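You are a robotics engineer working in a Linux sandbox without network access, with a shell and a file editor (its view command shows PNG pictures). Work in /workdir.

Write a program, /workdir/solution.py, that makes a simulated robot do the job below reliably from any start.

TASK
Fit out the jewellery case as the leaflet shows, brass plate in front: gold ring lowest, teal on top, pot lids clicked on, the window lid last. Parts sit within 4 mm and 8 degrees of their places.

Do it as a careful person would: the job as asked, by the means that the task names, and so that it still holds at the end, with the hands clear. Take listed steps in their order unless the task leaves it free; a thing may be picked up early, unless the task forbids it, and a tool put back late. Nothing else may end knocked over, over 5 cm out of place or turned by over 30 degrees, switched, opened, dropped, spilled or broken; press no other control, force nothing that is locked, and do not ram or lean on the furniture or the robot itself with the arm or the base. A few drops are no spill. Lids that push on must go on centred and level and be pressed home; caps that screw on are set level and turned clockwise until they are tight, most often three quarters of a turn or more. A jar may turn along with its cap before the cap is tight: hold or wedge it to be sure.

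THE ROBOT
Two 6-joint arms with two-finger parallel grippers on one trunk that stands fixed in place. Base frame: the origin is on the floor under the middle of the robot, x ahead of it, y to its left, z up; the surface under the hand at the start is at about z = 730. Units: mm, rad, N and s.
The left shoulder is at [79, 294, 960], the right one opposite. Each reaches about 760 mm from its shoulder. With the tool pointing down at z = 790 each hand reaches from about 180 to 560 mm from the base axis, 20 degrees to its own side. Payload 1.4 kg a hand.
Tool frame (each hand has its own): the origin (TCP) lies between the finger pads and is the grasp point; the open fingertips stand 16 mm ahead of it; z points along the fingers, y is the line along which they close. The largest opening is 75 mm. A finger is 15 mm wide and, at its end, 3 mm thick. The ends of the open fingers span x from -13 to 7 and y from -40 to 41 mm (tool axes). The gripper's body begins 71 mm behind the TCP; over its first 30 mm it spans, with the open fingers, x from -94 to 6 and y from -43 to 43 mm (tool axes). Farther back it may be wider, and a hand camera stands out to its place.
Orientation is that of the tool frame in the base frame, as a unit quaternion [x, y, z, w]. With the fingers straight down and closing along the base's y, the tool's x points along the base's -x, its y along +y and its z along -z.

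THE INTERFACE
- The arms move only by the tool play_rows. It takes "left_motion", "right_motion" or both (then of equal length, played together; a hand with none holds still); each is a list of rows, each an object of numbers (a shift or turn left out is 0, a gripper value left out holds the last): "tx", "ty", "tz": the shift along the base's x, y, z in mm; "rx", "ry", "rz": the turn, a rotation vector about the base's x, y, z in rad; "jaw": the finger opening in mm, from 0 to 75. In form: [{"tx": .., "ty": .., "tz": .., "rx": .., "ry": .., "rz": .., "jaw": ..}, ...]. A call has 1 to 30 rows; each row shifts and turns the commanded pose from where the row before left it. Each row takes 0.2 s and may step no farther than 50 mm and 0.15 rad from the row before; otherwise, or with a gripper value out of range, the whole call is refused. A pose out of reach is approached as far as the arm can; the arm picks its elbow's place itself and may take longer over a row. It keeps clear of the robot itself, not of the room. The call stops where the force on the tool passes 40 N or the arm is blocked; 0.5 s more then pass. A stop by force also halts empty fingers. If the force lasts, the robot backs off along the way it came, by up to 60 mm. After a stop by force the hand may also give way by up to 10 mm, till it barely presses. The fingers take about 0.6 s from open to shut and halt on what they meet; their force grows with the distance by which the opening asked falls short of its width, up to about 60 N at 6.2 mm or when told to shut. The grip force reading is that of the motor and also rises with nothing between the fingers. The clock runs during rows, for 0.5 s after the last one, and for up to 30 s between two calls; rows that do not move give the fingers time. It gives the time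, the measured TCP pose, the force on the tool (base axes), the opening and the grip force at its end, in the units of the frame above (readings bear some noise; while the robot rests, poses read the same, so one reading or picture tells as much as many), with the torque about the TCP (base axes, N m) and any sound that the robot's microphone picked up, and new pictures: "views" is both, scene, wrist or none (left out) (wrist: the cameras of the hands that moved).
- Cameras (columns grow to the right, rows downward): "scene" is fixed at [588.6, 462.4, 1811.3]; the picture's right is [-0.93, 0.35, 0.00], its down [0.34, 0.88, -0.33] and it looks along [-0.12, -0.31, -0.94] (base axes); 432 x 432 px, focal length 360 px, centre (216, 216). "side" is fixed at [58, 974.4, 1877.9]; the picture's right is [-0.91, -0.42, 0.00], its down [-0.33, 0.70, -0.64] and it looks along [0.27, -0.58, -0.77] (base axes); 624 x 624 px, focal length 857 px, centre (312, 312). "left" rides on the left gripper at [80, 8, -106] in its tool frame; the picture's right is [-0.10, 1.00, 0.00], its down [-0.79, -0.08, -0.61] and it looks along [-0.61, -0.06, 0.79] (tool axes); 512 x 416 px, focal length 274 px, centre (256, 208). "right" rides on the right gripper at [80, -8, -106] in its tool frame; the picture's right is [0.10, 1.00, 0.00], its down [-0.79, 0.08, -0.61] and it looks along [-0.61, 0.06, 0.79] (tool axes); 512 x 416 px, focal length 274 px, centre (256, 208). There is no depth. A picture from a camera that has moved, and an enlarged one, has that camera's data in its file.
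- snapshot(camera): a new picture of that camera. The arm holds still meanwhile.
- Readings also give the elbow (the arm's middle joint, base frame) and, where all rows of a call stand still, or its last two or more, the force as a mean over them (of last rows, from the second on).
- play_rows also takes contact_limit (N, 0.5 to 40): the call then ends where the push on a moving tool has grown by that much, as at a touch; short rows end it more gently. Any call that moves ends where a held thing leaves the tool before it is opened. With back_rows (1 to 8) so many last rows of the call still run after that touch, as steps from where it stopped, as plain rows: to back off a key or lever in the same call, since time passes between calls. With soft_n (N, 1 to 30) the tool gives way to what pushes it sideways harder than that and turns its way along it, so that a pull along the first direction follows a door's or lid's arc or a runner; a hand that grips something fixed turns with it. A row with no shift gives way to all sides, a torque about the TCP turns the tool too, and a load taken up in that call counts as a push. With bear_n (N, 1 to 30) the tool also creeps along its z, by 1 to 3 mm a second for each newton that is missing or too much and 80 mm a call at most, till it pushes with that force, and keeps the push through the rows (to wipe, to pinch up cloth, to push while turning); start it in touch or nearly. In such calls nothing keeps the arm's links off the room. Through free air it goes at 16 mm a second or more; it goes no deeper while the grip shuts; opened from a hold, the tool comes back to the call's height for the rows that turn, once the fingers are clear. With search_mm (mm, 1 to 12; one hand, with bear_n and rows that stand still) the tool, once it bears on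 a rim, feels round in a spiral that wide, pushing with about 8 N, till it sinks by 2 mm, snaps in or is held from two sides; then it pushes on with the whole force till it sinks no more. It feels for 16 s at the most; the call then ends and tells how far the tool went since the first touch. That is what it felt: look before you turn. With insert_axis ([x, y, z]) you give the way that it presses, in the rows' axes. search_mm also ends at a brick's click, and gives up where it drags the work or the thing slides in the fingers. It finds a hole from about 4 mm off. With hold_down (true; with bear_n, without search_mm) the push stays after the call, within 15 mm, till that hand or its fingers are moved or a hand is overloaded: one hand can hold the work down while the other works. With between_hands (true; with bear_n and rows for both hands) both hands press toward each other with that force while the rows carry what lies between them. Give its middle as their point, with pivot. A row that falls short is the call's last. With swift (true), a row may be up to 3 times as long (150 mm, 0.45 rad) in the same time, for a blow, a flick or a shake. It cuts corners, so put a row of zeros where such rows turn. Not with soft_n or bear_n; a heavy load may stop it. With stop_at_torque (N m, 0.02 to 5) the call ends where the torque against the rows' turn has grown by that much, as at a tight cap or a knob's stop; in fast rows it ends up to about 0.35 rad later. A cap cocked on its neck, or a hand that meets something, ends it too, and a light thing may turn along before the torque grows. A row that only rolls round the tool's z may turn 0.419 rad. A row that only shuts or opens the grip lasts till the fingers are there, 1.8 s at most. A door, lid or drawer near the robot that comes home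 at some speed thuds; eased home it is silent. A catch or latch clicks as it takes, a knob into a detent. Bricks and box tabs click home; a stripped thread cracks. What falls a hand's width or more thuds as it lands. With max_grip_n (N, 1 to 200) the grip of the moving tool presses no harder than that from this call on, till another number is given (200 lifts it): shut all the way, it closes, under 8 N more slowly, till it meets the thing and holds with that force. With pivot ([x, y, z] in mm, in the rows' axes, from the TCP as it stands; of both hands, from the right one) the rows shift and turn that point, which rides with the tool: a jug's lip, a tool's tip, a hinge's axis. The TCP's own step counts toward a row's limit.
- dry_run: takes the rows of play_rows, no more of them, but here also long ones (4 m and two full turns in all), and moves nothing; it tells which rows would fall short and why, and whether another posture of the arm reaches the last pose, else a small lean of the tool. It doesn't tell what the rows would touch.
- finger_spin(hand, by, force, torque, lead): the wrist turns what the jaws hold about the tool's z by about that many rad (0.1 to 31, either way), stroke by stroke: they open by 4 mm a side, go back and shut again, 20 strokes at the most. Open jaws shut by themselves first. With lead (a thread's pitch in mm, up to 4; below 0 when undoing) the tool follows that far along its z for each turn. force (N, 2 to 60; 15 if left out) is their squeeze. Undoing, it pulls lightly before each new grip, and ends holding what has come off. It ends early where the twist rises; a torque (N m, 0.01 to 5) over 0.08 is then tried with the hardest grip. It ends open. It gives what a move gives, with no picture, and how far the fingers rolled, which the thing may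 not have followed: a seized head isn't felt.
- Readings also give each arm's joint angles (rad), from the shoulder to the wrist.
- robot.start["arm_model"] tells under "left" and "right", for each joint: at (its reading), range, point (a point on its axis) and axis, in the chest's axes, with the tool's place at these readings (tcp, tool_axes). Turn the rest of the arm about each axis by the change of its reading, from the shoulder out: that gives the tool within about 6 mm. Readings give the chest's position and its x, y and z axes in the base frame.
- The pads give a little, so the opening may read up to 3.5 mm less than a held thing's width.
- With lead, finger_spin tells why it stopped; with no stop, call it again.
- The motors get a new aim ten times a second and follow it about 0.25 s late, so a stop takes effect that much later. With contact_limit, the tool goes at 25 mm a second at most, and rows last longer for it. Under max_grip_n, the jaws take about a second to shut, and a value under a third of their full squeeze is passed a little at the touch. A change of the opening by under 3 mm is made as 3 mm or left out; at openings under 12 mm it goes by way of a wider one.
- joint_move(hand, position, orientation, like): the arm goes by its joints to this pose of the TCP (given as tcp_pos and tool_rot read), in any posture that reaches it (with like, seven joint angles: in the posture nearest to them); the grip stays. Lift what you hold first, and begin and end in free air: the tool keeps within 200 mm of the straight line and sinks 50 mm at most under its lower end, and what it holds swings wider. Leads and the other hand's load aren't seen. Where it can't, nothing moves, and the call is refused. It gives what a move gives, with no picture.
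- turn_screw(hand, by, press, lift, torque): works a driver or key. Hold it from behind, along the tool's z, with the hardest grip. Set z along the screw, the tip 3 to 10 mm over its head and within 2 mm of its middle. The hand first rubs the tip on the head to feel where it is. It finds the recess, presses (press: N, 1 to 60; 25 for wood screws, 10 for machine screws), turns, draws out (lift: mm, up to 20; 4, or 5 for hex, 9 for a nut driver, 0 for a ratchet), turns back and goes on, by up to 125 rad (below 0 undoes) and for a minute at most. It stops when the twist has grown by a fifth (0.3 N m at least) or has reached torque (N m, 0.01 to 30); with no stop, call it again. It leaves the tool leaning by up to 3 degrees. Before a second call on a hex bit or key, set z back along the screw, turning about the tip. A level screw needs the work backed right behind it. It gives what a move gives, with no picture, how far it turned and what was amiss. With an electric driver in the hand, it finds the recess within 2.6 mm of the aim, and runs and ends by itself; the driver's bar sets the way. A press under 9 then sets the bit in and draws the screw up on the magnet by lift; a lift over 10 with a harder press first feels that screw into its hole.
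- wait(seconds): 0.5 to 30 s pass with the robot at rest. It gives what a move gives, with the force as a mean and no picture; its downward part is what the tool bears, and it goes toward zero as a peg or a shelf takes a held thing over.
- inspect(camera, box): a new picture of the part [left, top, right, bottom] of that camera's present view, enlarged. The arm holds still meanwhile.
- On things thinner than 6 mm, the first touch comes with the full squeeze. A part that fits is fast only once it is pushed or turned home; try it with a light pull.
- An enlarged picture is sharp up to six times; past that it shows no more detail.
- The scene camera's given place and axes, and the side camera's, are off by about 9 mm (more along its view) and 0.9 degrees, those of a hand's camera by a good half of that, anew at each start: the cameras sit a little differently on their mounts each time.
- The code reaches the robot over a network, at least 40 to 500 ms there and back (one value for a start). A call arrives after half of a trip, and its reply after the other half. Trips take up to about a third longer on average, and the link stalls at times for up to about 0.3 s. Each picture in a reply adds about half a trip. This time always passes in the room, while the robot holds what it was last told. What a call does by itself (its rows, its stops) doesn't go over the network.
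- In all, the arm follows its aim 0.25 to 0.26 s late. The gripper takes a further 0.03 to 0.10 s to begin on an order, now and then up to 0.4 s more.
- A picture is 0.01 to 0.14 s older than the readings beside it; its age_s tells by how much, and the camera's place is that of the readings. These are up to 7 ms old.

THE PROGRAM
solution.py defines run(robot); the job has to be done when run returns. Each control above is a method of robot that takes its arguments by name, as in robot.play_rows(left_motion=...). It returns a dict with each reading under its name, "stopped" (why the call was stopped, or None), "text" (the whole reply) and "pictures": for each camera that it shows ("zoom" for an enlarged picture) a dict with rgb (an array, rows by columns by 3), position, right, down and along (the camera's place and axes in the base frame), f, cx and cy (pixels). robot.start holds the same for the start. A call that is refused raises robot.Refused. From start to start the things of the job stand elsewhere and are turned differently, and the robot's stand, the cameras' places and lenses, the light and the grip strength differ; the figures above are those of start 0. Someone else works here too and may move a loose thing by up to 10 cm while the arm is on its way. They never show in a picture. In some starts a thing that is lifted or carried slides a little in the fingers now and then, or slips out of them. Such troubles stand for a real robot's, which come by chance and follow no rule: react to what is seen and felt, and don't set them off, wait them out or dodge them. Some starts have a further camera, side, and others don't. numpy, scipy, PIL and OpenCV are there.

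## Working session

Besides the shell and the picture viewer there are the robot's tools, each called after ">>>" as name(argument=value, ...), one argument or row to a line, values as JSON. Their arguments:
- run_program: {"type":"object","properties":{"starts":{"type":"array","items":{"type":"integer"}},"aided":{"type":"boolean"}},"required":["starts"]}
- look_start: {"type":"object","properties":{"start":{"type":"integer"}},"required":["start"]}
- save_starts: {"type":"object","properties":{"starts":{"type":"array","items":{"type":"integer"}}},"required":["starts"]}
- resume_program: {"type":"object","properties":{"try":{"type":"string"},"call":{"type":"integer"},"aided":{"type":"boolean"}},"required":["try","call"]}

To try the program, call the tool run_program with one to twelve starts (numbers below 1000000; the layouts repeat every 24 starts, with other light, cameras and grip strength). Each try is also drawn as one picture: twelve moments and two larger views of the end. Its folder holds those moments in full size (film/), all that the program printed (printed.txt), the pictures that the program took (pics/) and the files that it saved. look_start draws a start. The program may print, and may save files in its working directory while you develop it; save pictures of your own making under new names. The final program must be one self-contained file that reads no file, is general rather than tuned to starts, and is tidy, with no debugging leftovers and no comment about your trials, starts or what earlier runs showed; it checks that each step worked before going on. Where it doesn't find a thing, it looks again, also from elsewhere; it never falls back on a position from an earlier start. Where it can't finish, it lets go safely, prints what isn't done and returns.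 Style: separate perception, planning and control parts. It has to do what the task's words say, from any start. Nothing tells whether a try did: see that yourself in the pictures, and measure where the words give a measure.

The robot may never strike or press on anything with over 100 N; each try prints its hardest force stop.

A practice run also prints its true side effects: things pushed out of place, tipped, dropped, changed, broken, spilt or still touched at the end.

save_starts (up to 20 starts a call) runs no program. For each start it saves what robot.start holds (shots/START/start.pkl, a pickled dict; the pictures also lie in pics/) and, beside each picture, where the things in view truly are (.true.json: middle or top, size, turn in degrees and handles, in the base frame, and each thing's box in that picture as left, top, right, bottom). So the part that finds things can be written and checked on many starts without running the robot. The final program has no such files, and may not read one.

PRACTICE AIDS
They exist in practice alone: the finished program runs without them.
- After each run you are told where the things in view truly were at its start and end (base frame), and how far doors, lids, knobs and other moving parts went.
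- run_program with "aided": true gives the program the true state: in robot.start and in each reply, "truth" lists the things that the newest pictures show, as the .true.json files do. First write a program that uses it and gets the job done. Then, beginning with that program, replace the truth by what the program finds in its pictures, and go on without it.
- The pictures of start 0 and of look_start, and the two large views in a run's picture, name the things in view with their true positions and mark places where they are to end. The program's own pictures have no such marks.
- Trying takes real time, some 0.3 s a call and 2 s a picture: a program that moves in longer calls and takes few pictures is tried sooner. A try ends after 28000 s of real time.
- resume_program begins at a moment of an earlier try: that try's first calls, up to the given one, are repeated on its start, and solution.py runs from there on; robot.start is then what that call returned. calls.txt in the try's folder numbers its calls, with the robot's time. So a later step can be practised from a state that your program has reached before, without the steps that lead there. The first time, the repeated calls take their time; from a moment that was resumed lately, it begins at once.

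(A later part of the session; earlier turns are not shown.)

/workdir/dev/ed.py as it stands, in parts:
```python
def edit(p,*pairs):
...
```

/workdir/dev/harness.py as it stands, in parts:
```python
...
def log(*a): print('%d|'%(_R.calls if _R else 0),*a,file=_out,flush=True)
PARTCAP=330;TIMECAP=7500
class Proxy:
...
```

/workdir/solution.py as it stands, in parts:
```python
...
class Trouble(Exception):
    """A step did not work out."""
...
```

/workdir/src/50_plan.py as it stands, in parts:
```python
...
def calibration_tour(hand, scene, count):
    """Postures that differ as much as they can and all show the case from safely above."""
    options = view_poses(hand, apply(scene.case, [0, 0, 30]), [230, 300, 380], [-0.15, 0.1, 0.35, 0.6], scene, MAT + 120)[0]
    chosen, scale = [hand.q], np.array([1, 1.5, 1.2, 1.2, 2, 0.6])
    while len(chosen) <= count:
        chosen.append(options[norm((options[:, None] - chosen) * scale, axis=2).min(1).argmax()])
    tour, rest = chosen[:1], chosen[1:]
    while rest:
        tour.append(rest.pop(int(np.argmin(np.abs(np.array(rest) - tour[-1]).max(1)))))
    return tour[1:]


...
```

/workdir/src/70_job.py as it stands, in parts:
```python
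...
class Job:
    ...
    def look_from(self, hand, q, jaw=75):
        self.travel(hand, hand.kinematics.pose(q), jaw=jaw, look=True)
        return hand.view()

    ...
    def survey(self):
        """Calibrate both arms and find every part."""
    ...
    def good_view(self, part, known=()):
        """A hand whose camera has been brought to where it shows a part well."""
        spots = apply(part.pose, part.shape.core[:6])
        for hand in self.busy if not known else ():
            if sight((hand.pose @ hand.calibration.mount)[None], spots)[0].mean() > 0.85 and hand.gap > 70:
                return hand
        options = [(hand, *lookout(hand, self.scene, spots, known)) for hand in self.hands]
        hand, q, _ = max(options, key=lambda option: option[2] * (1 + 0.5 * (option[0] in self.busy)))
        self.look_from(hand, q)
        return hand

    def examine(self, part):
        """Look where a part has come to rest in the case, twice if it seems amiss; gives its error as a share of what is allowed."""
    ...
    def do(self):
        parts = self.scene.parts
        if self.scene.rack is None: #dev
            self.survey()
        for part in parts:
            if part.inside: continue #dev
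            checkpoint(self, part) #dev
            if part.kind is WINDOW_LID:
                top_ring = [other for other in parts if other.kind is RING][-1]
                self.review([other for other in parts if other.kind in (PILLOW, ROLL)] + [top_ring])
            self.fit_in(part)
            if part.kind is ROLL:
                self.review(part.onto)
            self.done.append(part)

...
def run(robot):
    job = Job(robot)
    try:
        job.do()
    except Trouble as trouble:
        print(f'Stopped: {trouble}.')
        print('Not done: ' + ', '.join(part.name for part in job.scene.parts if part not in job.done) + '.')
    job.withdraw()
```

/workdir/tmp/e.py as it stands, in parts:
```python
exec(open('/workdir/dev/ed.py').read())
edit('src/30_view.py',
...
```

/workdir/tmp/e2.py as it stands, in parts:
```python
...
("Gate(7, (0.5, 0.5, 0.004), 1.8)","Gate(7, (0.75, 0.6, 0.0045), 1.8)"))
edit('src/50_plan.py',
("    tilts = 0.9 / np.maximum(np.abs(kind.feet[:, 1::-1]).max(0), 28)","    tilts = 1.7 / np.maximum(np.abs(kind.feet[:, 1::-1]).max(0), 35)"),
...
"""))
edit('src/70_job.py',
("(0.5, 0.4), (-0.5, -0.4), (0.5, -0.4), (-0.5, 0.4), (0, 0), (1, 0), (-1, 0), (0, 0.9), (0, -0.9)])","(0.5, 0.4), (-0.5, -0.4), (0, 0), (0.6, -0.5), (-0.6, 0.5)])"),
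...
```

```bash
cd /workdir && cat src/12_things.py; cat dev/mk.py; cat dev/lint.py; cat dev/ov.py
```

```text
MAT = 736.0

# The case frame: x away from the brass plate, y to the left, z up from the underside.
INNER_X, INNER_Y, FLOOR, RIB_TOP, RIM = 77.0, 112.0, 6.0, 34.0, 55.7
CROSSING, CELL_X, CELL_Y = 38.17, 39.75, 76.33
POT_SEATS = {'white': (-CELL_X, CELL_Y), 'red': (-CELL_X, 0), 'green': (-CELL_X, -CELL_Y)}
POST_SEAT = (CELL_X, 0)
RACK_SLOTS = (40, 0, -40)


def _case():
    shape = Shape().rectangle(85, 120, 0).rectangle(85, 120, RIM)
    shape.rectangle(INNER_X, INNER_Y, FLOOR).rectangle(INNER_X, INNER_Y, RIM)
    shape.block((-85, -120, 0), (85, 120, FLOOR))
    for sign in (1, -1):
        shape.block((sign * INNER_X, -120, 0), (sign * 85, 120, RIM))
        shape.block((-85, sign * INNER_Y, 0), (85, sign * 120, RIM))
        for side in (1, -1):
            shape.line((side * 85, sign * 120, 0), (side * 85, sign * 120, RIM))
            shape.block((side * 3.1, sign * (INNER_Y - 3), 0), (side * 6.1, sign * INNER_Y, RIB_TOP))
            for y in (CROSSING, -CROSSING):
                shape.block((sign * (INNER_X - 3), y + side * 3.1, 0), (sign * INNER_X, y + side * 6.1, RIB_TOP))
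    for seat in [*POT_SEATS.values(), POST_SEAT]:
        shape.arc(np.r_[seat, 7.6], 24.4, radius=1.4)
    return shape


def _divider(half, notches, mouth):
    """A plate along x with notches that run from its middle height to the edge at the height mouth."""
    shape = Shape().block((-half, -2.5, 0), (half, 2.5, 34), edges=True)
    for x, y in itertools.product(notches, (2.5, -2.5)):
        shape.line((x - 3, y, mouth), (x - 3, y, 17), (x + 3, y, 17), (x + 3, y, mouth))
        shape.line((x + 1.2 * y, -2.5, mouth), (x + 1.2 * y, 2.5, mouth))
    return shape


def _rack():
    shape = Shape()
    for near, far in ((-60, -43.2), (-36.8, -3.2), (3.2, 36.8), (43.2, 60)):
        shape.block((near, -61, 0), (far, 61, 13.5), edges=True)
    return shape


def _roll():
    shape = Shape().block((-35.5, -10.5, 0), (35.5, 10.5, 25.5)).block((-35.5, -10.5, 2), (35.5, 10.5, 36), 10.5)
    shape.line((-35.5, 0, 25.5), (35.5, 0, 25.5), radius=10.5).rectangle(35.4, 10.4, 0.1)
    for sign in (1, -1):
        shape.arc(np.array([sign * 35.4, 0, 25.5]), 10.4, Y, Z, np.pi)
        for y in (10.4, -10.4):
            shape.line((sign * 35.4, y, 0), (sign * 35.4, y, 25.5))
    return shape


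def _window_lid():
    shape = Shape().rectangle(85, 120, 7).rectangle(85, 120, 15).rectangle(63.2, 98.2, 15)
    for sign in (1, -1):
        shape.block((sign * 85, -120, 7), (sign * 63.2, 120, 15)).block((-85, sign * 120, 7), (85, sign * 98.2, 15))
        shape.block((sign * 76, -111, 0), (sign * 70, 111, 7)).block((-76, sign * 111, 0), (76, sign * 105, 7))
    return shape.tube(0, 11.4, 27.3, 38.6).circle(11.3, 38.7).circle(11.3, 27.3).tube(0, 5.7, 14, 27.3)


CASE, RACK = _case(), _rack()

Grasp = namedtuple('Grasp', 'pose width cost')

# A height at which a part can catch on something. A narrow gate has a play, which tells how well the part
# has to be lined up there (along its x and y, and about z), and a dip, by which its near side goes ahead.
# Where only one end of the part can catch, it is held so far aside along its x.
Gate = namedtuple('Gate', 'height play dip aside', defaults=(None, 0, 0))
AT_RIM = Gate(RIM - FLOOR)


def pinches(width, tips, yaw=0.0, cost=0.0):
    """Grasps from above at every lean, with the fingertips at each of the given points."""
    return [Grasp(shift(tip) @ tool_axes(yaw, lean) @ shift([-np.clip(10 * lean, -2, 2), 0, -Gripper.TIP]), width, cost)
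            for tip in tips for lean in np.r_[np.arange(-30, 46, 7.5), 50, 55, 60] * DEG]


def pinches_round(width, centre, axes, cost):
    """Grasps of a middle point from all sides, closing along the y of the given axes."""
    return [Grasp(shift(centre) @ axes @ turn(Y * lean) @ turn(Z * flip) @ shift(-10 * Z), width, cost)
            for lean in np.arange(0, 360, 10) * DEG for flip in (0, np.pi)]


def rocked(edge, degrees, cost):
    """Poses tipped either way over a lower edge along x, from which a thing falls back on its foot."""
    return [(turn(-X * sign * angle * DEG, np.array(edge) * [1, sign, 1]), cost * angle)
            for angle in degrees for sign in (1, -1)]


def raised(variants, heights):
    """The variants, and each of them let go from some mm higher."""
    return [(shift(Z * height) @ pose, cost + 0.25 * height) for pose, cost in variants for height in (0, *heights)]


UPRIGHT = [(np.eye(4), 0.0)]


def rim_points(radius):
    return [apply(turn(Z * angle), radius * X) for angle in np.arange(8) * np.pi / 4]


class Kind:
    """A kind of part and how it is handled.

    order: into how many equal turns about z its symmetry divides.
    play: how well it has to be lined up on its way down: along its x and y, and about z.
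    releases: poses, relative to its place, in which it may be let go, each with a cost.
    rests: the ways it may lie on the table.
    wobble: how far it may lean there.
    watched: whether the other hand's camera is to watch it go in.
    feet: the points on which it catches.
    weight: in N, where that matters to the arm.
    """

    def __init__(self, shape, order, grasps=(), gates=(), play=None, releases=UPRIGHT, rests=(np.eye(4),),
                 wobble=0.02, squeeze=30, watched=False, feet=((0, 0, 0),), weight=0.0):
        self.shape, self.grasps, self.gates, self.play, self.releases = shape, grasps, gates, play, releases
        self.rests, self.wobble, self.squeeze, self.watched, self.round = rests, wobble, squeeze, watched, order > 2
        self.feet, self.weight = np.array(feet, float), weight
        self.twins = np.array([turn(Z * 2 * np.pi * k / order) for k in range(order)])
        self.radius = norm(shape.ridges[:, :2], axis=1).max() + shape.ridges[:, 6].max() * (not self.round)

    @property
    def snug(self):
        """Whether the place itself guides the part over the last few mm."""
        return self not in (PILLOW, ROLL)

    @property
    def stride(self):
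        """The length of the steps in which the part is lowered."""
        return 4.5 if self.watched or self is ROLL else 7.0

    @property
    def tolerance(self):
        """How exactly the part is to be lined up: along and about the axes of the base."""
        tilt = 0.12 if self is RING else np.clip(0.7 / self.radius, 0.006, 0.02)
        return np.array([*self.play[:2], 1.0, tilt, tilt, min(self.play[2], 0.1)])


LONG_DIVIDER = Kind(_divider(111.5, [CROSSING, -CROSSING], 34), 2,
                    pinches(5, [(0, 0, 19)]) + pinches(5, [(x, 0, 19) for x in (18, -18)], cost=0.3)
                    + pinches(5, [(x, 0, 19) for x in (58, -58)], cost=1.5),
                    [Gate(RIM - FLOOR, (0.35, 2, 0.02), 1.2), Gate(RIB_TOP - FLOOR, (1.5, 0.45, 0.003))], (0.5, 0.5, 0.004),
                    UPRIGHT + [(shift(Z * (28 - 1 / (angle * DEG))) @ turn(X * sign * angle * DEG), angle)
                               for angle in (2.5, 4, 5.5, 7, 9) for sign in (1, -1)],
                    squeeze=55, watched=True, feet=[(110, 0, 0), (-110, 0, 0)], weight=0.2)
SHORT_DIVIDER = Kind(_divider(76.5, [0], 0), 2, pinches(5, [(x, 0, 19) for x in (17, -17, 24, -24)]),
                     [Gate(RIM - FLOOR, (0.6, 2, 0.025), 1.5), Gate(RIB_TOP - FLOOR), Gate(17)], (0.7, 0.4, 0.005),
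                     squeeze=55, watched=True, feet=[(75, 0, 0), (-75, 0, 0)])
PILLOW = Kind(Shape().block((-31, -22, 0), (31, 22, 36.2), 10.4, edges=True), 2,
              pinches(44, [(0, 0, 16)]) + pinches(62, [(0, 0, 18)], np.pi / 2, cost=0.5)
              + pinches(44, [(-8, 0, 21)], cost=2) + pinches(62, [(0, -3, 21)], np.pi / 2, cost=2.5),
              [AT_RIM], (1.0, 1.0, 0.02), raised(UPRIGHT + rocked((0, 11.6, 10.4), (8, 16, 24), 0.08), (6, 12, 18)), wobble=0.08)
ROLL = Kind(_roll(), 2,
            pinches(21, [(0, 0, 18), (0, 0, 22)]) + pinches(21, [(x, 0, 20) for x in (12, -12)], cost=0.3)
            + pinches(21, [(-20, 0, 21)], cost=1.5) + pinches(71, [(0, -2, 23), (0, -2, 27)], np.pi / 2, cost=4)
            + pinches_round(71, (0, 0, 17), turn(Z * np.pi / 2), 3) + pinches_round(36, (0, 0, 18), turn(X * np.pi / 2), 1),
            [AT_RIM._replace(aside=-2.5), Gate(34, aside=0.5)], (0.7, 0.7, 0.012), raised(UPRIGHT + rocked((0, 10.5, 0), (8, 13, 18), 0.06), (4, 8, 12, 16)),
            (np.eye(4), shift([0, 18, 10.5]) @ turn(X * np.pi / 2)), 0.08)
AT_SEAT = Gate(3, (0.8, 0.6, 9), 0.9)
POST = Kind(Shape().tube(0, 22, 0, 7.5).tube(0, 7.5, 7.5, 40).circle(21.9, 7.4).circle(21.9, 0.1).circle(7.5, 7.5).circle(4.4, 44),
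            24, pinches(15, [(0, 0, 22)]), [AT_RIM, AT_SEAT], (0.7, 0.7, 9),
            rests=(np.eye(4), turn(X * 0.26)), wobble=0.08, feet=rim_points(22))
RING = Kind(Shape().tube(9, 12, 0.7, 8.3).circle(12, 8.3).circle(12, 0.7).circle(9, 8.3).circle(9, 0.7),
            24, pinches(24, [(0, 0, 2.8)]), [Gate(37)], (0.9, 0.9, 9), raised(UPRIGHT, (4, 8, 12)))
POT = Kind(Shape().tube(19, 22, 0, 32).tube(0, 21, 0, 3).circle(22, 31.8).circle(19, 31.8).circle(22, 0),
           24, pinches(44, [(0, 0, 16), (0, 0, 21)]), [AT_RIM, AT_SEAT], (0.7, 0.7, 9), feet=rim_points(22))
POT_LID = Kind(Shape().tube(0, 22, 6, 14).tube(0, 18.2, 0, 6).circle(22, 13.9).circle(22, 6).circle(18.1, 0.4).circle(6.6, 14),
               24, pinches(44, [(0, 0, 7.8)]), [Gate(6, (0.7, 0.4, 9), 1.6)], (0.5, 0.5, 9),
               squeeze=55, watched=True, feet=rim_points(18.2))
LIDDED = shift(27 * Z)
LIDDED_POT = Kind(Shape().tube(0, 22, 0, 41).circle(22, 40.9).circle(22, 0).circle(6.6, 41),
                  24, POT.grasps, POT.gates, POT.play, feet=POT.feet)
WINDOW_LID = Kind(_window_lid(), 2, [grasp for yaw in np.arange(12) * np.pi / 12 for grasp in pinches(22.8, [(0, 0, 26)], yaw)],
                  [Gate(7, (0.75, 0.6, 0.0045), 1.8)], (0.6, 0.6, 0.004),
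                  squeeze=55, watched=True, feet=grid([76, -76], [111, -111], [0]), weight=2.0)


class Part:
    """One part: where it belongs in the case, and where it was last seen."""

    def __init__(self, name, kind, colour, place, onto=()):
        self.name, self.kind, self.shape, self.colour, self.place, self.onto = name, kind, kind.shape, colour, place, onto
        self.pose, self.failures = None, []
        self.inside = self.racked = False

    @property
    def body(self):
        return Body(self.shape, self.pose)


def leaflet_steps():
    """All parts, in the order in which the leaflet puts them in."""
    across = np.pi / 2
    parts = [Part('long divider', LONG_DIVIDER, 'pine', standing(0, 0, FLOOR, across))]
    parts += [Part('short divider', SHORT_DIVIDER, 'pine', standing(0, y, FLOOR)) for y in (-CROSSING, CROSSING)]
    post = Part('ring post', POST, 'black', standing(*POST_SEAT, FLOOR))
    parts += [Part('pillow', PILLOW, 'blue', standing(CELL_X, -CELL_Y, FLOOR, across)), post]
    parts += [Part('ring roll', ROLL, 'pink', standing(CELL_X, CELL_Y + y, FLOOR)) for y in (22, -21.3, 0.3)]
    parts += [Part(f'{colour} ring', RING, colour, standing(*POST_SEAT, FLOOR + 7.5 + 9 * level), [post])
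              for level, colour in enumerate(('gold', 'silver', 'teal'))]
    pots = [Part(f'{colour} pot', POT, colour, standing(*seat, FLOOR)) for colour, seat in list(POT_SEATS.items())[::-1]]
    parts += pots + [Part(f'{pot.name} lid', POT_LID, pot.colour, shift(26 * Z) @ pot.place, [pot]) for pot in pots]
    return parts + [Part('window lid', WINDOW_LID, 'walnut', standing(0, 0, RIM - 7))]


class Scene:
    """What is known of the table: the case, the parts, and what else must not be touched."""

    def __init__(self, case):
        self.case, self.table = case, case.copy()
        self.parts, self.rack = leaflet_steps(), None

    def add_rack(self, pose):
        self.rack = Body(RACK, pose)
        for part, x in zip(self.parts, RACK_SLOTS):
            part.pose, part.racked = pose @ standing(x, 0, 5, np.pi / 2), True

    def loaded_rack(self):
        """The rack and the dividers in it as one part."""
        back = inverse(self.rack.pose)
        shape = Assembly([Body(RACK, np.eye(4))] + [Body(part.shape, back @ part.pose) for part in self.parts if part.racked])
        rack = Part('divider rack', Kind(shape, 1), 'pine', None)
        rack.pose = self.rack.pose
        return rack

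    def without_rack(self):
        scene = copy.copy(self)
        scene.rack, scene.parts = None, [part for part in self.parts if not part.racked]
        return scene

    def move_rack(self, pose):
        for part in self.parts:
            if part.racked:
                part.pose = pose @ inverse(self.rack.pose) @ part.pose
        self.rack = Body(RACK, pose)

    def move_case(self, pose):
        """Put the case, with all that is in it, at a new pose."""
        for part in self.parts:
            if part.inside:
                part.pose = pose @ inverse(self.case) @ part.pose
        self.case = pose

    def within_case(self, pose):
        return (np.abs(apply(inverse(self.case), pose[:3, 3])[:2]) < (85, 120)).all()

    def bodies(self, but=None):
        known = [part.body for part in self.parts if part.pose is not None and part is not but]
        return [Body(CASE, self.case), *known, *filter(None, [self.rack])]

    def filled_case(self, but=None):
        """The case and its contents as one shape."""
        back = inverse(self.case)
        return Assembly([Body(CASE, np.eye(4))] + [Body(part.shape, back @ part.pose)
                                                   for part in self.parts if part.inside and part is not but])

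    def leaflet_room(self, points):
        """How far points are from the leaflet, which leans back on its stand behind the case."""
        x, y, z = np.moveaxis(apply(inverse(self.table), points), -1, 0)
        return np.max([0.88 * (138 + 0.5 * z - x), y - 265, -225 - y, z - 290], axis=0)
"""mk.py [stop=K] [from=RUN:K] [extra.py]  -> solution.py with the dev harness"""
import sys,glob,base64,zlib,pickle,py_compile
s=''.join(open(f).read() for f in sorted(glob.glob('/workdir/src/*.py')));stop=99;state='';extra=''
for a in sys.argv[1:]:
    if a.startswith('stop='): stop=int(a[5:])
    elif a.startswith('from='):
        run,k=a[5:].split(':');run=glob.glob(f'/workdir/runs/{run}*')[0];raw=open(f'{run}/ck{k}.pkl','rb').read();state=base64.b64encode(zlib.compress(raw)).decode();print('resume',run,'call',pickle.loads(raw)['calls'])
    else: extra+=open(a).read()
open('/workdir/solution.py','w').write(s+open('/workdir/dev/harness.py').read()+f'\nSTOP={stop}\nSTATE={state!r}\n'+extra)
py_compile.compile('/workdir/solution.py',doraise=True)
import ast,builtins,sys,re,collections
src=open(sys.argv[1] if len(sys.argv)>1 else '/workdir/solution.py').read();t=ast.parse(src)
defs=set(dir(builtins));attrs=set()
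for n in ast.walk(t):
    if isinstance(n,(ast.FunctionDef,ast.ClassDef)): defs.add(n.name);attrs.add(n.name)
    elif isinstance(n,ast.Name) and isinstance(n.ctx,ast.Store): defs.add(n.id);attrs.add(n.id)
    elif isinstance(n,ast.arg): defs.add(n.arg)
    elif isinstance(n,ast.alias): defs.add((n.asname or n.name).split('.')[0])
    elif isinstance(n,ast.ExceptHandler) and n.name: defs.add(n.name)
    elif isinstance(n,ast.Attribute) and isinstance(n.ctx,ast.Store): attrs.add(n.attr)
print('undefined',{n.id for n in ast.walk(t) if isinstance(n,ast.Name) and n.id not in defs})
print('attrs',{n.attr for n in ast.walk(t) if isinstance(n,ast.Attribute) and isinstance(n.value,ast.Name) and n.value.id in('self','hand','scene','part','kind','view','other','gate','move') and n.attr not in attrs})
words=collections.Counter(re.findall(r'\w+',src))
print('unused',[n.name for n in ast.walk(t) if isinstance(n,(ast.FunctionDef,ast.ClassDef)) and words[n.name]<2]+[x.id for n in t.body if isinstance(n,ast.Assign) for x in ast.walk(n) if isinstance(x,ast.Name) and words[x.id]<2])
"""ov.py RUNPREFIX : per part calls, gate tries, troubles"""
import sys,glob,re,collections
for d in sorted(glob.glob(f'/workdir/runs/{sys.argv[1]}*')):
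    L=open(d+'/out.txt').read().split('\n');out=[];cur=None;tr=collections.Counter()
    def flush(c):
        if cur: out.append('%s:%d%s%s'%(cur['n'],c-cur['c'],'p%d'%cur['p'] if cur['p']>1 else '','('+','.join('%s*%d'%kv for kv in cur['g'].items())+')' if cur['g'] else '')+('T%d'%cur['t'] if cur['t'] else ''))
    for l in L:
        m=re.match(r'(\d+)\| (.*)',l)
        if not m: continue
        c=int(m[1]);t=m[2].strip()
        if t.startswith('==='):
            flush(c);n=re.match(r'=== \d+ (.*?)  sim',t)[1];cur=dict(n=''.join(w[:2] if i else w[:2] for i,w in enumerate(n.split())),c=c,g=collections.Counter(),t=0,p=0)
        elif t.startswith('END'): flush(c);out.append('| '+t)
        elif cur and t.startswith('GATE'):
            m=re.search(r' (\d+) try (\d+)',t)
            if int(m[2]): cur['g'][m[1]]+=1
        elif cur and t.startswith('gap '): cur['p']+=1
        elif t.startswith('TROUBLE'):
            tr[t[8:70]]+=1
            if cur: cur['t']+=1
        elif t.startswith(('LOST','GIVE','CAP')): tr[t[:60]]+=1
        elif 'Traceback' in t: tr['CRASH']+=1
    print(d.split('/')[-1],' '.join(out));print('    ',dict(tr))
```

```bash
cd /workdir && cat > tmp/p.py <<'EOF'
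exec(open('/workdir/dev/ed.py').read())
edit('src/70_job.py',
("""        hand, q, _ = max(options, key=lambda option: option[2] * (1 + 0.5 * (option[0] in self.busy)))
        self.look_from(hand, q)
""","""        hand, q, _ = max(options, key=lambda option: option[2] * (1 + 0.5 * (option[0] in self.busy)))
        if q is None:
            raise Trouble(f'no camera can be brought to look at the {part.name}')
        self.look_from(hand, q)
"""),
("    except Trouble as trouble:\n        print(f'Stopped","    except (Trouble, robot.Refused) as trouble:\n        print(f'Stopped"))
edit('src/50_plan.py',("    while len(chosen) <= count:\n","    while len(chosen) <= min(count, len(options)):\n"))
EOF
python3 tmp/p.py && cat > dev/final.py <<'EOF'
"""final.py : src without the dev lines -> solution.py"""
import glob,py_compile,sys
s=''.join(open(f).read() for f in sorted(glob.glob('/workdir/src/*.py')))
a="        if self.scene.rack is None: #dev\n            self.survey()\n";assert a in s
s=s.replace(a,"        self.survey()\n")
s='\n'.join(l for l in s.split('\n') if not l.rstrip().endswith('#dev'))
out=sys.argv[1] if len(sys.argv)>1 else '/workdir/solution.py'
open(out,'w').write(s);py_compile.compile(out,doraise=True)
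print(len(s.split('\n')),'lines; longest',max(map(len,s.split('\n'))))
EOF
python3 dev/final.py tmp/final.py && python3 dev/lint.py tmp/final.py && python3 dev/mk.py && sed -i 's/TIMECAP=7500/TIMECAP=9000/' dev/harness.py && python3 dev/mk.py
```

```text
2387 lines; longest 160
undefined set()
attrs {'_replace', 'parting', 'dip', 'halt'}
unused []
```

>>> run_program(
  starts=[109,113,115,116,118,111,98,107,97,112],
)

```text
start 109: the program ran to its end; ended at 3174 s after 1616 calls; force stops 0; side effects: case lid jade is still touched; picture: runs/034_start109/film.png
truly, at the start (base frame, mm): walnut jewellery case middle [593.0, 123.0, 764.0], turned -88.0 degrees; long divider middle [476.0, 400.0, 758.0], turned -88.0 degrees; short divider middle [436.0, 399.0, 758.0], turned -88.0 degrees; short divider middle [396.0, 398.0, 758.0], turned -88.0 degrees; pink ring roll middle [380.0, -253.0, 754.0], turned -87.0 degrees; pink ring roll middle [619.0, -357.0, 740.0], turned -90.0 degrees; pink ring roll middle [667.0, -61.0, 754.0], turned -53.0 degrees; blue watch pillow middle [631.0, -243.0, 754.0], turned -135.0 degrees; black ring post middle [365.0, 214.0, 757.0], turned 144.0 degrees; gold band ring middle [435.0, 79.0, 740.0], turned -88.0 degrees; silver band ring middle [446.0, 18.0, 740.0], turned -122.0 degrees; teal band ring middle [433.0, 139.0, 740.0], turned -88.0 degrees; white earring pot middle [556.0, -153.0, 752.0], turned -88.0 degrees; red earring pot middle [558.0, -238.0, 752.0], turned -88.0 degrees; green earring pot middle [572.0, -59.0, 752.0], turned 106.0 degrees; window lid middle [611.0, 404.0, 755.0], turned -88.0 degrees
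truly, at the end (base frame, mm): walnut jewellery case middle [593.0, 123.0, 764.0], turned -89.0 degrees; long divider middle [594.0, 123.0, 759.0], turned -89.0 degrees; short divider middle [595.0, 85.0, 759.0], turned -179.0 degrees; short divider middle [594.0, 161.0, 759.0], turned -179.0 degrees; pink ring roll middle [633.0, 224.0, 760.0], turned -86.0 degrees; pink ring roll middle [634.0, 177.0, 760.0], turned -85.0 degrees; pink ring roll middle [633.0, 200.0, 760.0], turned -88.0 degrees; blue watch pillow middle [636.0, 48.0, 760.0], turned 93.0 degrees; black ring post middle [633.0, 124.0, 764.0], turned -129.0 degrees; gold band ring middle [631.0, 124.0, 754.0], turned -45.0 degrees; silver band ring middle [631.0, 125.0, 763.0], turned -90.0 degrees; teal band ring middle [632.0, 125.0, 772.0], turned -73.0 degrees; white earring pot middle [552.0, 199.0, 758.0], turned -72.0 degrees; red earring pot middle [554.0, 122.0, 758.0], turned -86.0 degrees; green earring pot middle [557.0, 46.0, 760.0], turned 134.0 degrees; window lid middle [612.0, 404.0, 755.0], turned -88.0 degrees
dev stop

start 113: the program ran to its end; ended at 933 s after 513 calls; force stops 0; side effects: none; picture: runs/034_start113/film.png
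truly, at the start (base frame, mm): walnut jewellery case middle [594.0, 88.0, 764.0], turned -92.0 degrees; long divider middle [493.0, 371.0, 758.0], turned -92.0 degrees; short divider middle [453.0, 372.0, 758.0], turned -92.0 degrees; short divider middle [413.0, 374.0, 758.0], turned -92.0 degrees; pink ring roll middle [376.0, -235.0, 754.0], turned 0.0 degrees; pink ring roll middle [623.0, -172.0, 754.0], turned -1.0 degrees; pink ring roll middle [658.0, -331.0, 754.0], turned -102.0 degrees; blue watch pillow middle [723.0, -175.0, 752.0], turned -96.0 degrees; black ring post middle [381.0, 194.0, 758.0], turned 155.0 degrees; gold band ring middle [434.0, 53.0, 740.0], turned -92.0 degrees; silver band ring middle [432.0, -7.0, 740.0], turned -92.0 degrees; teal band ring middle [435.0, 113.0, 740.0], turned -92.0 degrees; white earring pot middle [559.0, -178.0, 752.0], turned -54.0 degrees; red earring pot middle [539.0, -270.0, 752.0], turned -92.0 degrees; green earring pot middle [544.0, -100.0, 752.0], turned -92.0 degrees; window lid middle [628.0, 367.0, 755.0], turned -92.0 degrees
truly, at the end (base frame, mm): walnut jewellery case middle [594.0, 89.0, 764.0], turned -91.0 degrees; long divider middle [595.0, 89.0, 759.0], turned 89.0 degrees; short divider middle [594.0, 51.0, 759.0], turned 179.0 degrees; short divider middle [596.0, 126.0, 759.0], turned 179.0 degrees; pink ring roll middle [638.0, 187.0, 760.0], turned 90.0 degrees; pink ring roll middle [623.0, -172.0, 754.0], turned -1.0 degrees; pink ring roll middle [658.0, -331.0, 754.0], turned -102.0 degrees; blue watch pillow middle [723.0, -175.0, 752.0], turned -95.0 degrees; black ring post middle [381.0, 195.0, 758.0], turned 155.0 degrees; gold band ring middle [434.0, 53.0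, 740.0], turned -92.0 degrees; silver band ring middle [432.0, -7.0, 740.0], turned -92.0 degrees; teal band ring middle [435.0, 113.0, 740.0], turned -92.0 degrees; white earring pot middle [559.0, -178.0, 752.0], turned -54.0 degrees; red earring pot middle [539.0, -270.0, 752.0], turned -92.0 degrees; green earring pot middle [544.0, -100.0, 752.0], turned -92.0 degrees; window lid middle [628.0, 367.0, 755.0], turned -92.0 degrees
GIVE UP the ring roll could not be brought to its place (it does not sit right)

start 115: the program ran to its end; ended at 2691 s after 1526 calls; force stops 0; side effects: none; picture: runs/034_start115/film.png
truly, at the start (base frame, mm): walnut jewellery case middle [604.0, 118.0, 764.0], turned -90.0 degrees; long divider middle [497.0, 399.0, 758.0], turned -90.0 degrees; short divider middle [457.0, 399.0, 758.0], turned -90.0 degrees; short divider middle [417.0, 399.0, 758.0], turned -90.0 degrees; pink ring roll middle [671.0, -116.0, 754.0], turned -68.0 degrees; pink ring roll middle [519.0, -323.0, 754.0], turned -68.0 degrees; pink ring roll middle [731.0, -192.0, 753.0], turned -41.0 degrees; blue watch pillow middle [629.0, -280.0, 754.0], turned -54.0 degrees; black ring post middle [393.0, 269.0, 758.0], turned -160.0 degrees; gold band ring middle [444.0, 79.0, 740.0], turned -90.0 degrees; silver band ring middle [444.0, 19.0, 740.0], turned -90.0 degrees; teal band ring middle [432.0, 136.0, 740.0], turned 93.0 degrees; white earring pot middle [542.0, -139.0, 752.0], turned 50.0 degrees; red earring pot middle [557.0, -242.0, 752.0], turned -90.0 degrees; green earring pot middle [541.0, -54.0, 752.0], turned -68.0 degrees; window lid middle [632.0, 398.0, 755.0], turned -90.0 degrees
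truly, at the end (base frame, mm): walnut jewellery case middle [604.0, 117.0, 764.0], turned -90.0 degrees; long divider middle [604.0, 117.0, 759.0], turned 90.0 degrees; short divider middle [605.0, 79.0, 759.0], turned 180.0 degrees; short divider middle [605.0, 155.0, 759.0], turned 180.0 degrees; pink ring roll middle [646.0, 170.0, 760.0], turned -87.0 degrees; pink ring roll middle [646.0, 217.0, 760.0], turned -88.0 degrees; pink ring roll middle [646.0, 193.0, 760.0], turned -90.0 degrees; blue watch pillow middle [645.0, 40.0, 760.0], turned -92.0 degrees; black ring post middle [644.0, 117.0, 764.0], turned -176.0 degrees; gold band ring middle [643.0, 118.0, 754.0], turned -75.0 degrees; silver band ring middle [643.0, 118.0, 763.0], turned -61.0 degrees; teal band ring middle [644.0, 117.0, 772.0], turned 90.0 degrees; white earring pot middle [566.0, 193.0, 758.0], turned -147.0 degrees; red earring pot middle [566.0, 117.0, 758.0], turned -33.0 degrees; green earring pot middle [566.0, 41.0, 758.0], turned -20.0 degrees; window lid middle [605.0, 117.0, 805.0], turned -90.0 degrees

start 116: the program ran to its end; ended at 2519 s after 1263 calls; force stops 0; side effects: none; picture: runs/034_start116/film.png
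truly, at the start (base frame, mm): walnut jewellery case middle [544.0, 180.0, 764.0], turned -90.0 degrees; long divider middle [435.0, 460.0, 758.0], turned -90.0 degrees; short divider middle [395.0, 460.0, 758.0], turned -90.0 degrees; short divider middle [355.0, 460.0, 758.0], turned -90.0 degrees; pink ring roll middle [636.0, 11.0, 754.0], turned -65.0 degrees; pink ring roll middle [694.0, -156.0, 748.0], turned -16.0 degrees; pink ring roll middle [338.0, -43.0, 754.0], turned -135.0 degrees; blue watch pillow middle [497.0, -286.0, 752.0], turned 9.0 degrees; black ring post middle [328.0, 127.0, 758.0], turned 106.0 degrees; gold band ring middle [385.0, 140.0, 740.0], turned -90.0 degrees; silver band ring middle [385.0, 80.0, 740.0], turned -90.0 degrees; teal band ring middle [385.0, 200.0, 740.0], turned -90.0 degrees; white earring pot middle [517.0, -104.0, 752.0], turned 42.0 degrees; red earring pot middle [501.0, -195.0, 752.0], turned 90.0 degrees; green earring pot middle [500.0, -10.0, 752.0], turned -90.0 degrees; window lid middle [570.0, 460.0, 755.0], turned -90.0 degrees
truly, at the end (base frame, mm): walnut jewellery case middle [545.0, 180.0, 764.0], turned -90.0 degrees; long divider middle [546.0, 180.0, 759.0], turned -90.0 degrees; short divider middle [546.0, 142.0, 759.0], turned 180.0 degrees; short divider middle [546.0, 217.0, 759.0], turned 180.0 degrees; pink ring roll middle [585.0, 257.0, 760.0], turned -88.0 degrees; pink ring roll middle [585.0, 235.0, 760.0], turned 93.0 degrees; pink ring roll middle [588.0, 279.0, 760.0], turned -89.0 degrees; blue watch pillow middle [589.0, 102.0, 760.0], turned 90.0 degrees; black ring post middle [586.0, 180.0, 764.0], turned 118.0 degrees; gold band ring middle [587.0, 181.0,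 754.0], turned -62.0 degrees; silver band ring middle [587.0, 182.0, 763.0], turned -49.0 degrees; teal band ring middle [588.0, 181.0, 772.0], turned -90.0 degrees; white earring pot middle [507.0, 256.0, 758.0], turned 89.0 degrees; red earring pot middle [507.0, 180.0, 758.0], turned -143.0 degrees; green earring pot middle [507.0, 103.0, 758.0], turned -77.0 degrees; window lid middle [546.0, 180.0, 805.0], turned -90.0 degrees

start 118: the program ran to its end; ended at 828 s after 357 calls; force stops 0; side effects: case long is still touched; picture: runs/034_start118/film.png
truly, at the start (base frame, mm): walnut jewellery case middle [593.0, 125.0, 764.0], turned -89.0 degrees; long divider middle [480.0, 404.0, 758.0], turned -89.0 degrees; short divider middle [440.0, 403.0, 758.0], turned -89.0 degrees; short divider middle [400.0, 403.0, 758.0], turned -89.0 degrees; pink ring roll middle [651.0, -54.0, 754.0], turned -86.0 degrees; pink ring roll middle [410.0, -239.0, 754.0], turned 6.0 degrees; pink ring roll middle [709.0, -156.0, 754.0], turned 73.0 degrees; blue watch pillow middle [383.0, -62.0, 754.0], turned -119.0 degrees; black ring post middle [409.0, 266.0, 758.0], turned 106.0 degrees; gold band ring middle [434.0, 83.0, 740.0], turned -89.0 degrees; silver band ring middle [435.0, 23.0, 740.0], turned -89.0 degrees; teal band ring middle [434.0, 143.0, 740.0], turned -89.0 degrees; white earring pot middle [567.0, -156.0, 752.0], turned 62.0 degrees; red earring pot middle [547.0, -252.0, 752.0], turned -86.0 degrees; green earring pot middle [551.0, -66.0, 752.0], turned -89.0 degrees; window lid middle [615.0, 405.0, 755.0], turned -89.0 degrees
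truly, at the end (base frame, mm): walnut jewellery case middle [593.0, 125.0, 764.0], turned -89.0 degrees; long divider middle [594.0, 124.0, 780.0], turned 91.0 degrees; short divider middle [440.0, 403.0, 758.0], turned -89.0 degrees; short divider middle [400.0, 402.0, 758.0], turned -89.0 degrees; pink ring roll middle [651.0, -55.0, 754.0], turned -86.0 degrees; pink ring roll middle [410.0, -239.0, 754.0], turned 6.0 degrees; pink ring roll middle [709.0, -156.0, 754.0], turned 73.0 degrees; blue watch pillow middle [383.0, -62.0, 754.0], turned -119.0 degrees; black ring post middle [409.0, 266.0, 758.0], turned 106.0 degrees; gold band ring middle [434.0, 83.0, 740.0], turned -89.0 degrees; silver band ring middle [435.0, 23.0, 740.0], turned -89.0 degrees; teal band ring middle [434.0, 143.0, 740.0], turned -89.0 degrees; white earring pot middle [567.0, -157.0, 752.0], turned 62.0 degrees; red earring pot middle [547.0, -252.0, 752.0], turned -86.0 degrees; green earring pot middle [551.0, -66.0, 752.0], turned -89.0 degrees; window lid middle [615.0, 405.0, 755.0], turned -89.0 degrees
dev stop

start 111: the program ran to its end; ended at 1113 s after 621 calls; force stops 0; side effects: case roll1 is still touched; picture: runs/034_start111/film.png
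truly, at the start (base frame, mm): walnut jewellery case middle [496.0, 216.0, 764.0], turned -89.0 degrees; long divider middle [380.0, 493.0, 758.0], turned -89.0 degrees; short divider middle [340.0, 492.0, 758.0], turned -89.0 degrees; short divider middle [300.0, 491.0, 758.0], turned -89.0 degrees; pink ring roll middle [246.0, -103.0, 740.0], turned -37.0 degrees; pink ring roll middle [433.0, -212.0, 754.0], turned 54.0 degrees; pink ring roll middle [657.0, -189.0, 751.0], turned 98.0 degrees; blue watch pillow middle [541.0, 4.0, 754.0], turned -98.0 degrees; black ring post middle [289.0, 358.0, 758.0], turned -173.0 degrees; gold band ring middle [352.0, 189.0, 740.0], turned 172.0 degrees; silver band ring middle [339.0, 112.0, 740.0], turned -89.0 degrees; teal band ring middle [336.0, 232.0, 740.0], turned -89.0 degrees; white earring pot middle [459.0, -60.0, 752.0], turned -89.0 degrees; red earring pot middle [461.0, -145.0, 752.0], turned -89.0 degrees; green earring pot middle [457.0, 25.0, 752.0], turned -89.0 degrees; window lid middle [514.0, 496.0, 755.0], turned -89.0 degrees
truly, at the end (base frame, mm): walnut jewellery case middle [496.0, 216.0, 764.0], turned -88.0 degrees; long divider middle [496.0, 216.0, 759.0], turned 92.0 degrees; short divider middle [498.0, 178.0, 759.0], turned -178.0 degrees; short divider middle [496.0, 254.0, 759.0], turned -178.0 degrees; pink ring roll middle [532.0, 310.0, 762.0], turned 92.0 degrees; pink ring roll middle [433.0, -212.0, 754.0], turned 54.0 degrees; pink ring roll middle [657.0, -189.0, 751.0], turned 98.0 degrees; blue watch pillow middle [541.0, 4.0, 754.0], turned -98.0 degrees; black ring post middle [536.0, 218.0, 764.0], turned 113.0 degrees; gold band ring middle [352.0, 189.0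, 740.0], turned 172.0 degrees; silver band ring middle [339.0, 112.0, 740.0], turned -89.0 degrees; teal band ring middle [336.0, 232.0, 740.0], turned -89.0 degrees; white earring pot middle [459.0, -60.0, 752.0], turned -89.0 degrees; red earring pot middle [461.0, -145.0, 752.0], turned -89.0 degrees; green earring pot middle [456.0, 25.0, 752.0], turned -89.0 degrees; window lid middle [514.0, 497.0, 755.0], turned -89.0 degrees
dev stop

start 98: the program ran to its end; ended at 977 s after 534 calls; force stops 0; side effects: none; picture: runs/034_start98/film.png
truly, at the start (base frame, mm): walnut jewellery case middle [545.0, 220.0, 764.0], turned -90.0 degrees; long divider middle [436.0, 500.0, 758.0], turned -90.0 degrees; short divider middle [396.0, 500.0, 758.0], turned -90.0 degrees; short divider middle [356.0, 500.0, 758.0], turned -90.0 degrees; pink ring roll middle [333.0, -4.0, 754.0], turned -100.0 degrees; pink ring roll middle [568.0, -24.0, 754.0], turned 33.0 degrees; pink ring roll middle [316.0, -108.0, 753.0], turned 49.0 degrees; blue watch pillow middle [656.0, -55.0, 754.0], turned 56.0 degrees; black ring post middle [337.0, 347.0, 758.0], turned 86.0 degrees; gold band ring middle [386.0, 180.0, 740.0], turned -90.0 degrees; silver band ring middle [386.0, 120.0, 740.0], turned -90.0 degrees; teal band ring middle [386.0, 240.0, 740.0], turned -90.0 degrees; white earring pot middle [501.0, -55.0, 752.0], turned -90.0 degrees; red earring pot middle [501.0, -140.0, 752.0], turned -90.0 degrees; green earring pot middle [482.0, 27.0, 752.0], turned 84.0 degrees; window lid middle [571.0, 500.0, 755.0], turned -90.0 degrees
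truly, at the end (base frame, mm): walnut jewellery case middle [545.0, 219.0, 764.0], turned -90.0 degrees; long divider middle [545.0, 219.0, 759.0], turned -90.0 degrees; short divider middle [546.0, 181.0, 759.0], turned 180.0 degrees; short divider middle [546.0, 257.0, 759.0], turned 180.0 degrees; pink ring roll middle [585.0, 272.0, 760.0], turned -87.0 degrees; pink ring roll middle [586.0, 296.0, 760.0], turned 92.0 degrees; pink ring roll middle [587.0, 320.0, 761.0], turned 90.0 degrees; blue watch pillow middle [656.0, -55.0, 754.0], turned 56.0 degrees; black ring post middle [585.0, 219.0, 764.0], turned 61.0 degrees; gold band ring middle [386.0, 180.0, 740.0], turned -90.0 degrees; silver band ring middle [386.0, 120.0, 740.0], turned -90.0 degrees; teal band ring middle [386.0, 240.0, 740.0], turned -90.0 degrees; white earring pot middle [501.0, -55.0, 752.0], turned -90.0 degrees; red earring pot middle [501.0, -140.0, 752.0], turned -90.0 degrees; green earring pot middle [482.0, 27.0, 752.0], turned 84.0 degrees; window lid middle [571.0, 500.0, 755.0], turned -90.0 degrees
GIVE UP the ring roll could not be brought to its place (no arm can take the ring roll to its place)

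start 107: the program ran to its end; ended at 2021 s after 1070 calls; force stops 0; side effects: case pot coral is still touched; picture: runs/034_start107/film.png
truly, at the start (base frame, mm): walnut jewellery case middle [436.0, 227.0, 764.0], turned -90.0 degrees; long divider middle [326.0, 507.0, 758.0], turned -90.0 degrees; short divider middle [286.0, 507.0, 758.0], turned -90.0 degrees; short divider middle [246.0, 507.0, 758.0], turned -90.0 degrees; pink ring roll middle [475.0, 6.0, 754.0], turned 13.0 degrees; pink ring roll middle [300.0, -202.0, 754.0], turned -121.0 degrees; pink ring roll middle [535.0, -86.0, 754.0], turned -82.0 degrees; blue watch pillow middle [574.0, -154.0, 752.0], turned -99.0 degrees; black ring post middle [282.0, 335.0, 758.0], turned 108.0 degrees; gold band ring middle [277.0, 187.0, 740.0], turned -90.0 degrees; silver band ring middle [277.0, 127.0, 740.0], turned -90.0 degrees; teal band ring middle [277.0, 247.0, 740.0], turned -90.0 degrees; white earring pot middle [399.0, -31.0, 752.0], turned -122.0 degrees; red earring pot middle [380.0, -144.0, 752.0], turned -67.0 degrees; green earring pot middle [382.0, 49.0, 752.0], turned 116.0 degrees; window lid middle [461.0, 507.0, 755.0], turned -90.0 degrees
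truly, at the end (base frame, mm): walnut jewellery case middle [436.0, 227.0, 764.0], turned -90.0 degrees; long divider middle [437.0, 226.0, 759.0], turned 90.0 degrees; short divider middle [437.0, 188.0, 759.0], turned -180.0 degrees; short divider middle [437.0, 264.0, 759.0], turned -180.0 degrees; pink ring roll middle [478.0, 279.0, 760.0], turned 94.0 degrees; pink ring roll middle [478.0, 326.0, 760.0], turned -90.0 degrees; pink ring roll middle [477.0, 303.0, 760.0], turned -87.0 degrees; blue watch pillow middle [475.0, 150.0, 760.0], turned -92.0 degrees; black ring post middle [476.0, 227.0, 764.0], turned 97.0 degrees; gold band ring middle [475.0, 225.0, 754.0], turned -59.0 degrees; silver band ring middle [475.0, 227.0, 763.0], turned -32.0 degrees; teal band ring middle [475.0, 227.0, 772.0], turned -75.0 degrees; white earring pot middle [399.0, -31.0, 752.0], turned -122.0 degrees; red earring pot middle [398.0, 228.0, 762.0], turned -121.0 degrees; green earring pot middle [397.0, 151.0, 758.0], turned 148.0 degrees; window lid middle [462.0, 507.0, 755.0], turned -90.0 degrees
dev stop

start 97: the program ran to its end; ended at 2173 s after 1062 calls; force stops 0; side effects: none; picture: runs/034_start97/film.png
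truly, at the start (base frame, mm): walnut jewellery case middle [544.0, 30.0, 764.0], turned -90.0 degrees; long divider middle [435.0, 310.0, 758.0], turned -90.0 degrees; short divider middle [395.0, 310.0, 758.0], turned -90.0 degrees; short divider middle [355.0, 310.0, 758.0], turned -90.0 degrees; pink ring roll middle [609.0, -271.0, 754.0], turned 162.0 degrees; pink ring roll middle [609.0, -130.0, 754.0], turned -107.0 degrees; pink ring roll middle [693.0, -338.0, 751.0], turned 89.0 degrees; blue watch pillow middle [535.0, -424.0, 754.0], turned -108.0 degrees; black ring post middle [332.0, 129.0, 758.0], turned -153.0 degrees; gold band ring middle [372.0, 10.0, 740.0], turned -92.0 degrees; silver band ring middle [374.0, -87.0, 740.0], turned 35.0 degrees; teal band ring middle [388.0, 59.0, 740.0], turned 100.0 degrees; white earring pot middle [500.0, -245.0, 752.0], turned -90.0 degrees; red earring pot middle [500.0, -330.0, 752.0], turned -90.0 degrees; green earring pot middle [500.0, -160.0, 752.0], turned -90.0 degrees; window lid middle [570.0, 310.0, 755.0], turned -90.0 degrees
truly, at the end (base frame, mm): walnut jewellery case middle [546.0, 26.0, 764.0], turned -91.0 degrees; long divider middle [547.0, 26.0, 759.0], turned 89.0 degrees; short divider middle [546.0, -12.0, 759.0], turned 179.0 degrees; short divider middle [547.0, 64.0, 759.0], turned 179.0 degrees; pink ring roll middle [590.0, 125.0, 760.0], turned 88.0 degrees; pink ring roll middle [589.0, 78.0, 760.0], turned -89.0 degrees; pink ring roll middle [588.0, 102.0, 760.0], turned 89.0 degrees; blue watch pillow middle [583.0, -52.0, 760.0], turned -88.0 degrees; black ring post middle [586.0, 26.0, 764.0], turned -139.0 degrees; gold band ring middle [585.0, 27.0,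 754.0], turned -50.0 degrees; silver band ring middle [585.0, 27.0, 763.0], turned 46.0 degrees; teal band ring middle [585.0, 27.0, 772.0], turned 112.0 degrees; white earring pot middle [509.0, 103.0, 758.0], turned -37.0 degrees; red earring pot middle [508.0, 26.0, 758.0], turned -64.0 degrees; green earring pot middle [507.0, -49.0, 758.0], turned -58.0 degrees; window lid middle [548.0, 27.0, 805.0], turned -91.0 degrees

start 112: the program ran to its end; ended at 1922 s after 1058 calls; force stops 0; side effects: none; picture: runs/034_start112/film.png
truly, at the start (base frame, mm): walnut jewellery case middle [444.0, 68.0, 764.0], turned -90.0 degrees; long divider middle [333.0, 347.0, 758.0], turned -90.0 degrees; short divider middle [293.0, 347.0, 758.0], turned -90.0 degrees; short divider middle [253.0, 347.0, 758.0], turned -90.0 degrees; pink ring roll middle [518.0, -336.0, 754.0], turned 70.0 degrees; pink ring roll middle [525.0, -122.0, 754.0], turned -82.0 degrees; pink ring roll middle [632.0, -205.0, 748.0], turned -33.0 degrees; blue watch pillow middle [502.0, -243.0, 754.0], turned 160.0 degrees; black ring post middle [306.0, 175.0, 758.0], turned -179.0 degrees; gold band ring middle [285.0, 27.0, 740.0], turned -90.0 degrees; silver band ring middle [285.0, -33.0, 740.0], turned -90.0 degrees; teal band ring middle [285.0, 87.0, 740.0], turned -90.0 degrees; white earring pot middle [402.0, -207.0, 752.0], turned -90.0 degrees; red earring pot middle [417.0, -310.0, 752.0], turned -24.0 degrees; green earring pot middle [401.0, -122.0, 752.0], turned -90.0 degrees; window lid middle [468.0, 348.0, 755.0], turned -90.0 degrees
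truly, at the end (base frame, mm): walnut jewellery case middle [444.0, 68.0, 764.0], turned -90.0 degrees; long divider middle [445.0, 68.0, 759.0], turned 90.0 degrees; short divider middle [445.0, 30.0, 759.0], turned -180.0 degrees; short divider middle [445.0, 105.0, 759.0], turned -180.0 degrees; pink ring roll middle [486.0, 166.0, 760.0], turned 90.0 degrees; pink ring roll middle [486.0, 122.0, 760.0], turned 90.0 degrees; pink ring roll middle [484.0, 145.0, 760.0], turned 90.0 degrees; blue watch pillow middle [484.0, -9.0, 760.0], turned -89.0 degrees; black ring post middle [486.0, 68.0, 764.0], turned 168.0 degrees; gold band ring middle [488.0, 69.0, 754.0], turned -104.0 degrees; silver band ring middle [486.0, 70.0, 763.0], turned -33.0 degrees; teal band ring middle [486.0, 69.0, 772.0], turned -62.0 degrees; white earring pot middle [405.0, 144.0, 758.0], turned -96.0 degrees; red earring pot middle [406.0, 67.0, 758.0], turned 24.0 degrees; green earring pot middle [406.0, -9.0, 758.0], turned -77.0 degrees; window lid middle [445.0, 67.0, 805.0], turned -90.0 degrees
```

```bash
cd /workdir && python3 dev/ov.py 034
```

```text
034_start107 lodi:69 shdi:61 shdi:71 ripo:52 riro:60 riro:49 riro:112p2T4 pi:79p2 gori:39 siri:35 teri:36 grpo:47 repo:331(3*12)T2 | END sim 2020 real 3664 cpu 318
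     {'the case is not where it was': 1, 'no arm can take the ring roll to its place': 3, 'the red pot does not go in': 2, 'CAP': 1}
034_start109 lodi:76 shdi:58 shdi:100(17*3) ripo:85 riro:89p2 riro:117p3 pi:69p2 riro:90p2 gori:44 siri:40 teri:38 grpo:86p2 repo:291p2(3*8)T1 whpo:77p2 grpoli:331p2(6*9)T2 | END sim 3174 real 5671 cpu 357
     {'the red pot does not go in': 1, 'the fingers did not get down beside the green pot lid': 1, 'the green pot lid does not go in': 1, 'CAP': 1}
034_start111 lodi:58 shdi:81(28*1) shdi:68 ripo:56 riro:331p2(34*5,0*4)T2 | END sim 1112 real 2129 cpu 156
     {'the ring roll does not go in': 2, 'CAP': 1}
034_start112 lodi:57 shdi:62 shdi:60 ripo:53 pi:46 riro:58 riro:125p2(34*1,0*1) riro:89p2 gori:36 siri:39 teri:36 grpo:44 repo:51 whpo:58 grpoli:36 repoli:55 whpoli:56 wili:71 | END sim 1921 real 3240 cpu 286
     {}
034_start113 lodi:84(14*1) shdi:92(50*1) shdi:60 riro:239p3T9 | END sim 932 real 1715 cpu 185
     {'no arm can take the ring roll to its place': 9, 'GIVE UP the ring roll could not be brought to its place (it ': 1}
034_start115 lodi:126 shdi:52 shdi:73 ripo:57 riro:83p2 pi:69p2 riro:94p2 riro:104p2(18*1) gori:41 siri:45 teri:41 grpo:149(3*5) repo:142p2(3*3) whpo:95p2 grpoli:93p2 repoli:55 whpoli:109(6*1) wili:70 | END sim 2691 real 4665 cpu 304
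     {}
034_start116 lodi:58 shdi:60 shdi:65 ripo:70 riro:57 pi:76p2 riro:87p2 riro:87p2 gori:40 siri:39 teri:40 grpo:52 repo:73p2 whpo:56 grpoli:83(6*1) repoli:118(6*1) whpoli:123p2(6*1) wili:53 | END sim 2518 real 4239 cpu 296
     {}
034_start118 lodi:331(28*6)T1 | END sim 828 real 1597 cpu 99
     {'the long divider does not go in': 1, 'CAP': 1}
034_start97 lodi:52 shdi:62 shdi:66 ripo:58(3*1) pi:66p2T1 riro:54 riro:79p2 riro:89p2 gori:36 siri:43 teri:38 grpo:50 repo:52 whpo:65p2 grpoli:52 repoli:53 whpoli:62 wili:59 | END sim 2172 real 3547 cpu 281
     {'the fingers did not close on the pillow': 1}
034_start98 lodi:83 shdi:61 shdi:48 ripo:52 riro:60 riro:62 riro:141T12 | END sim 977 real 1750 cpu 202
     {'no arm can take the ring roll to its place': 12, 'GIVE UP the ring roll could not be brought to its place (no ': 1}
```

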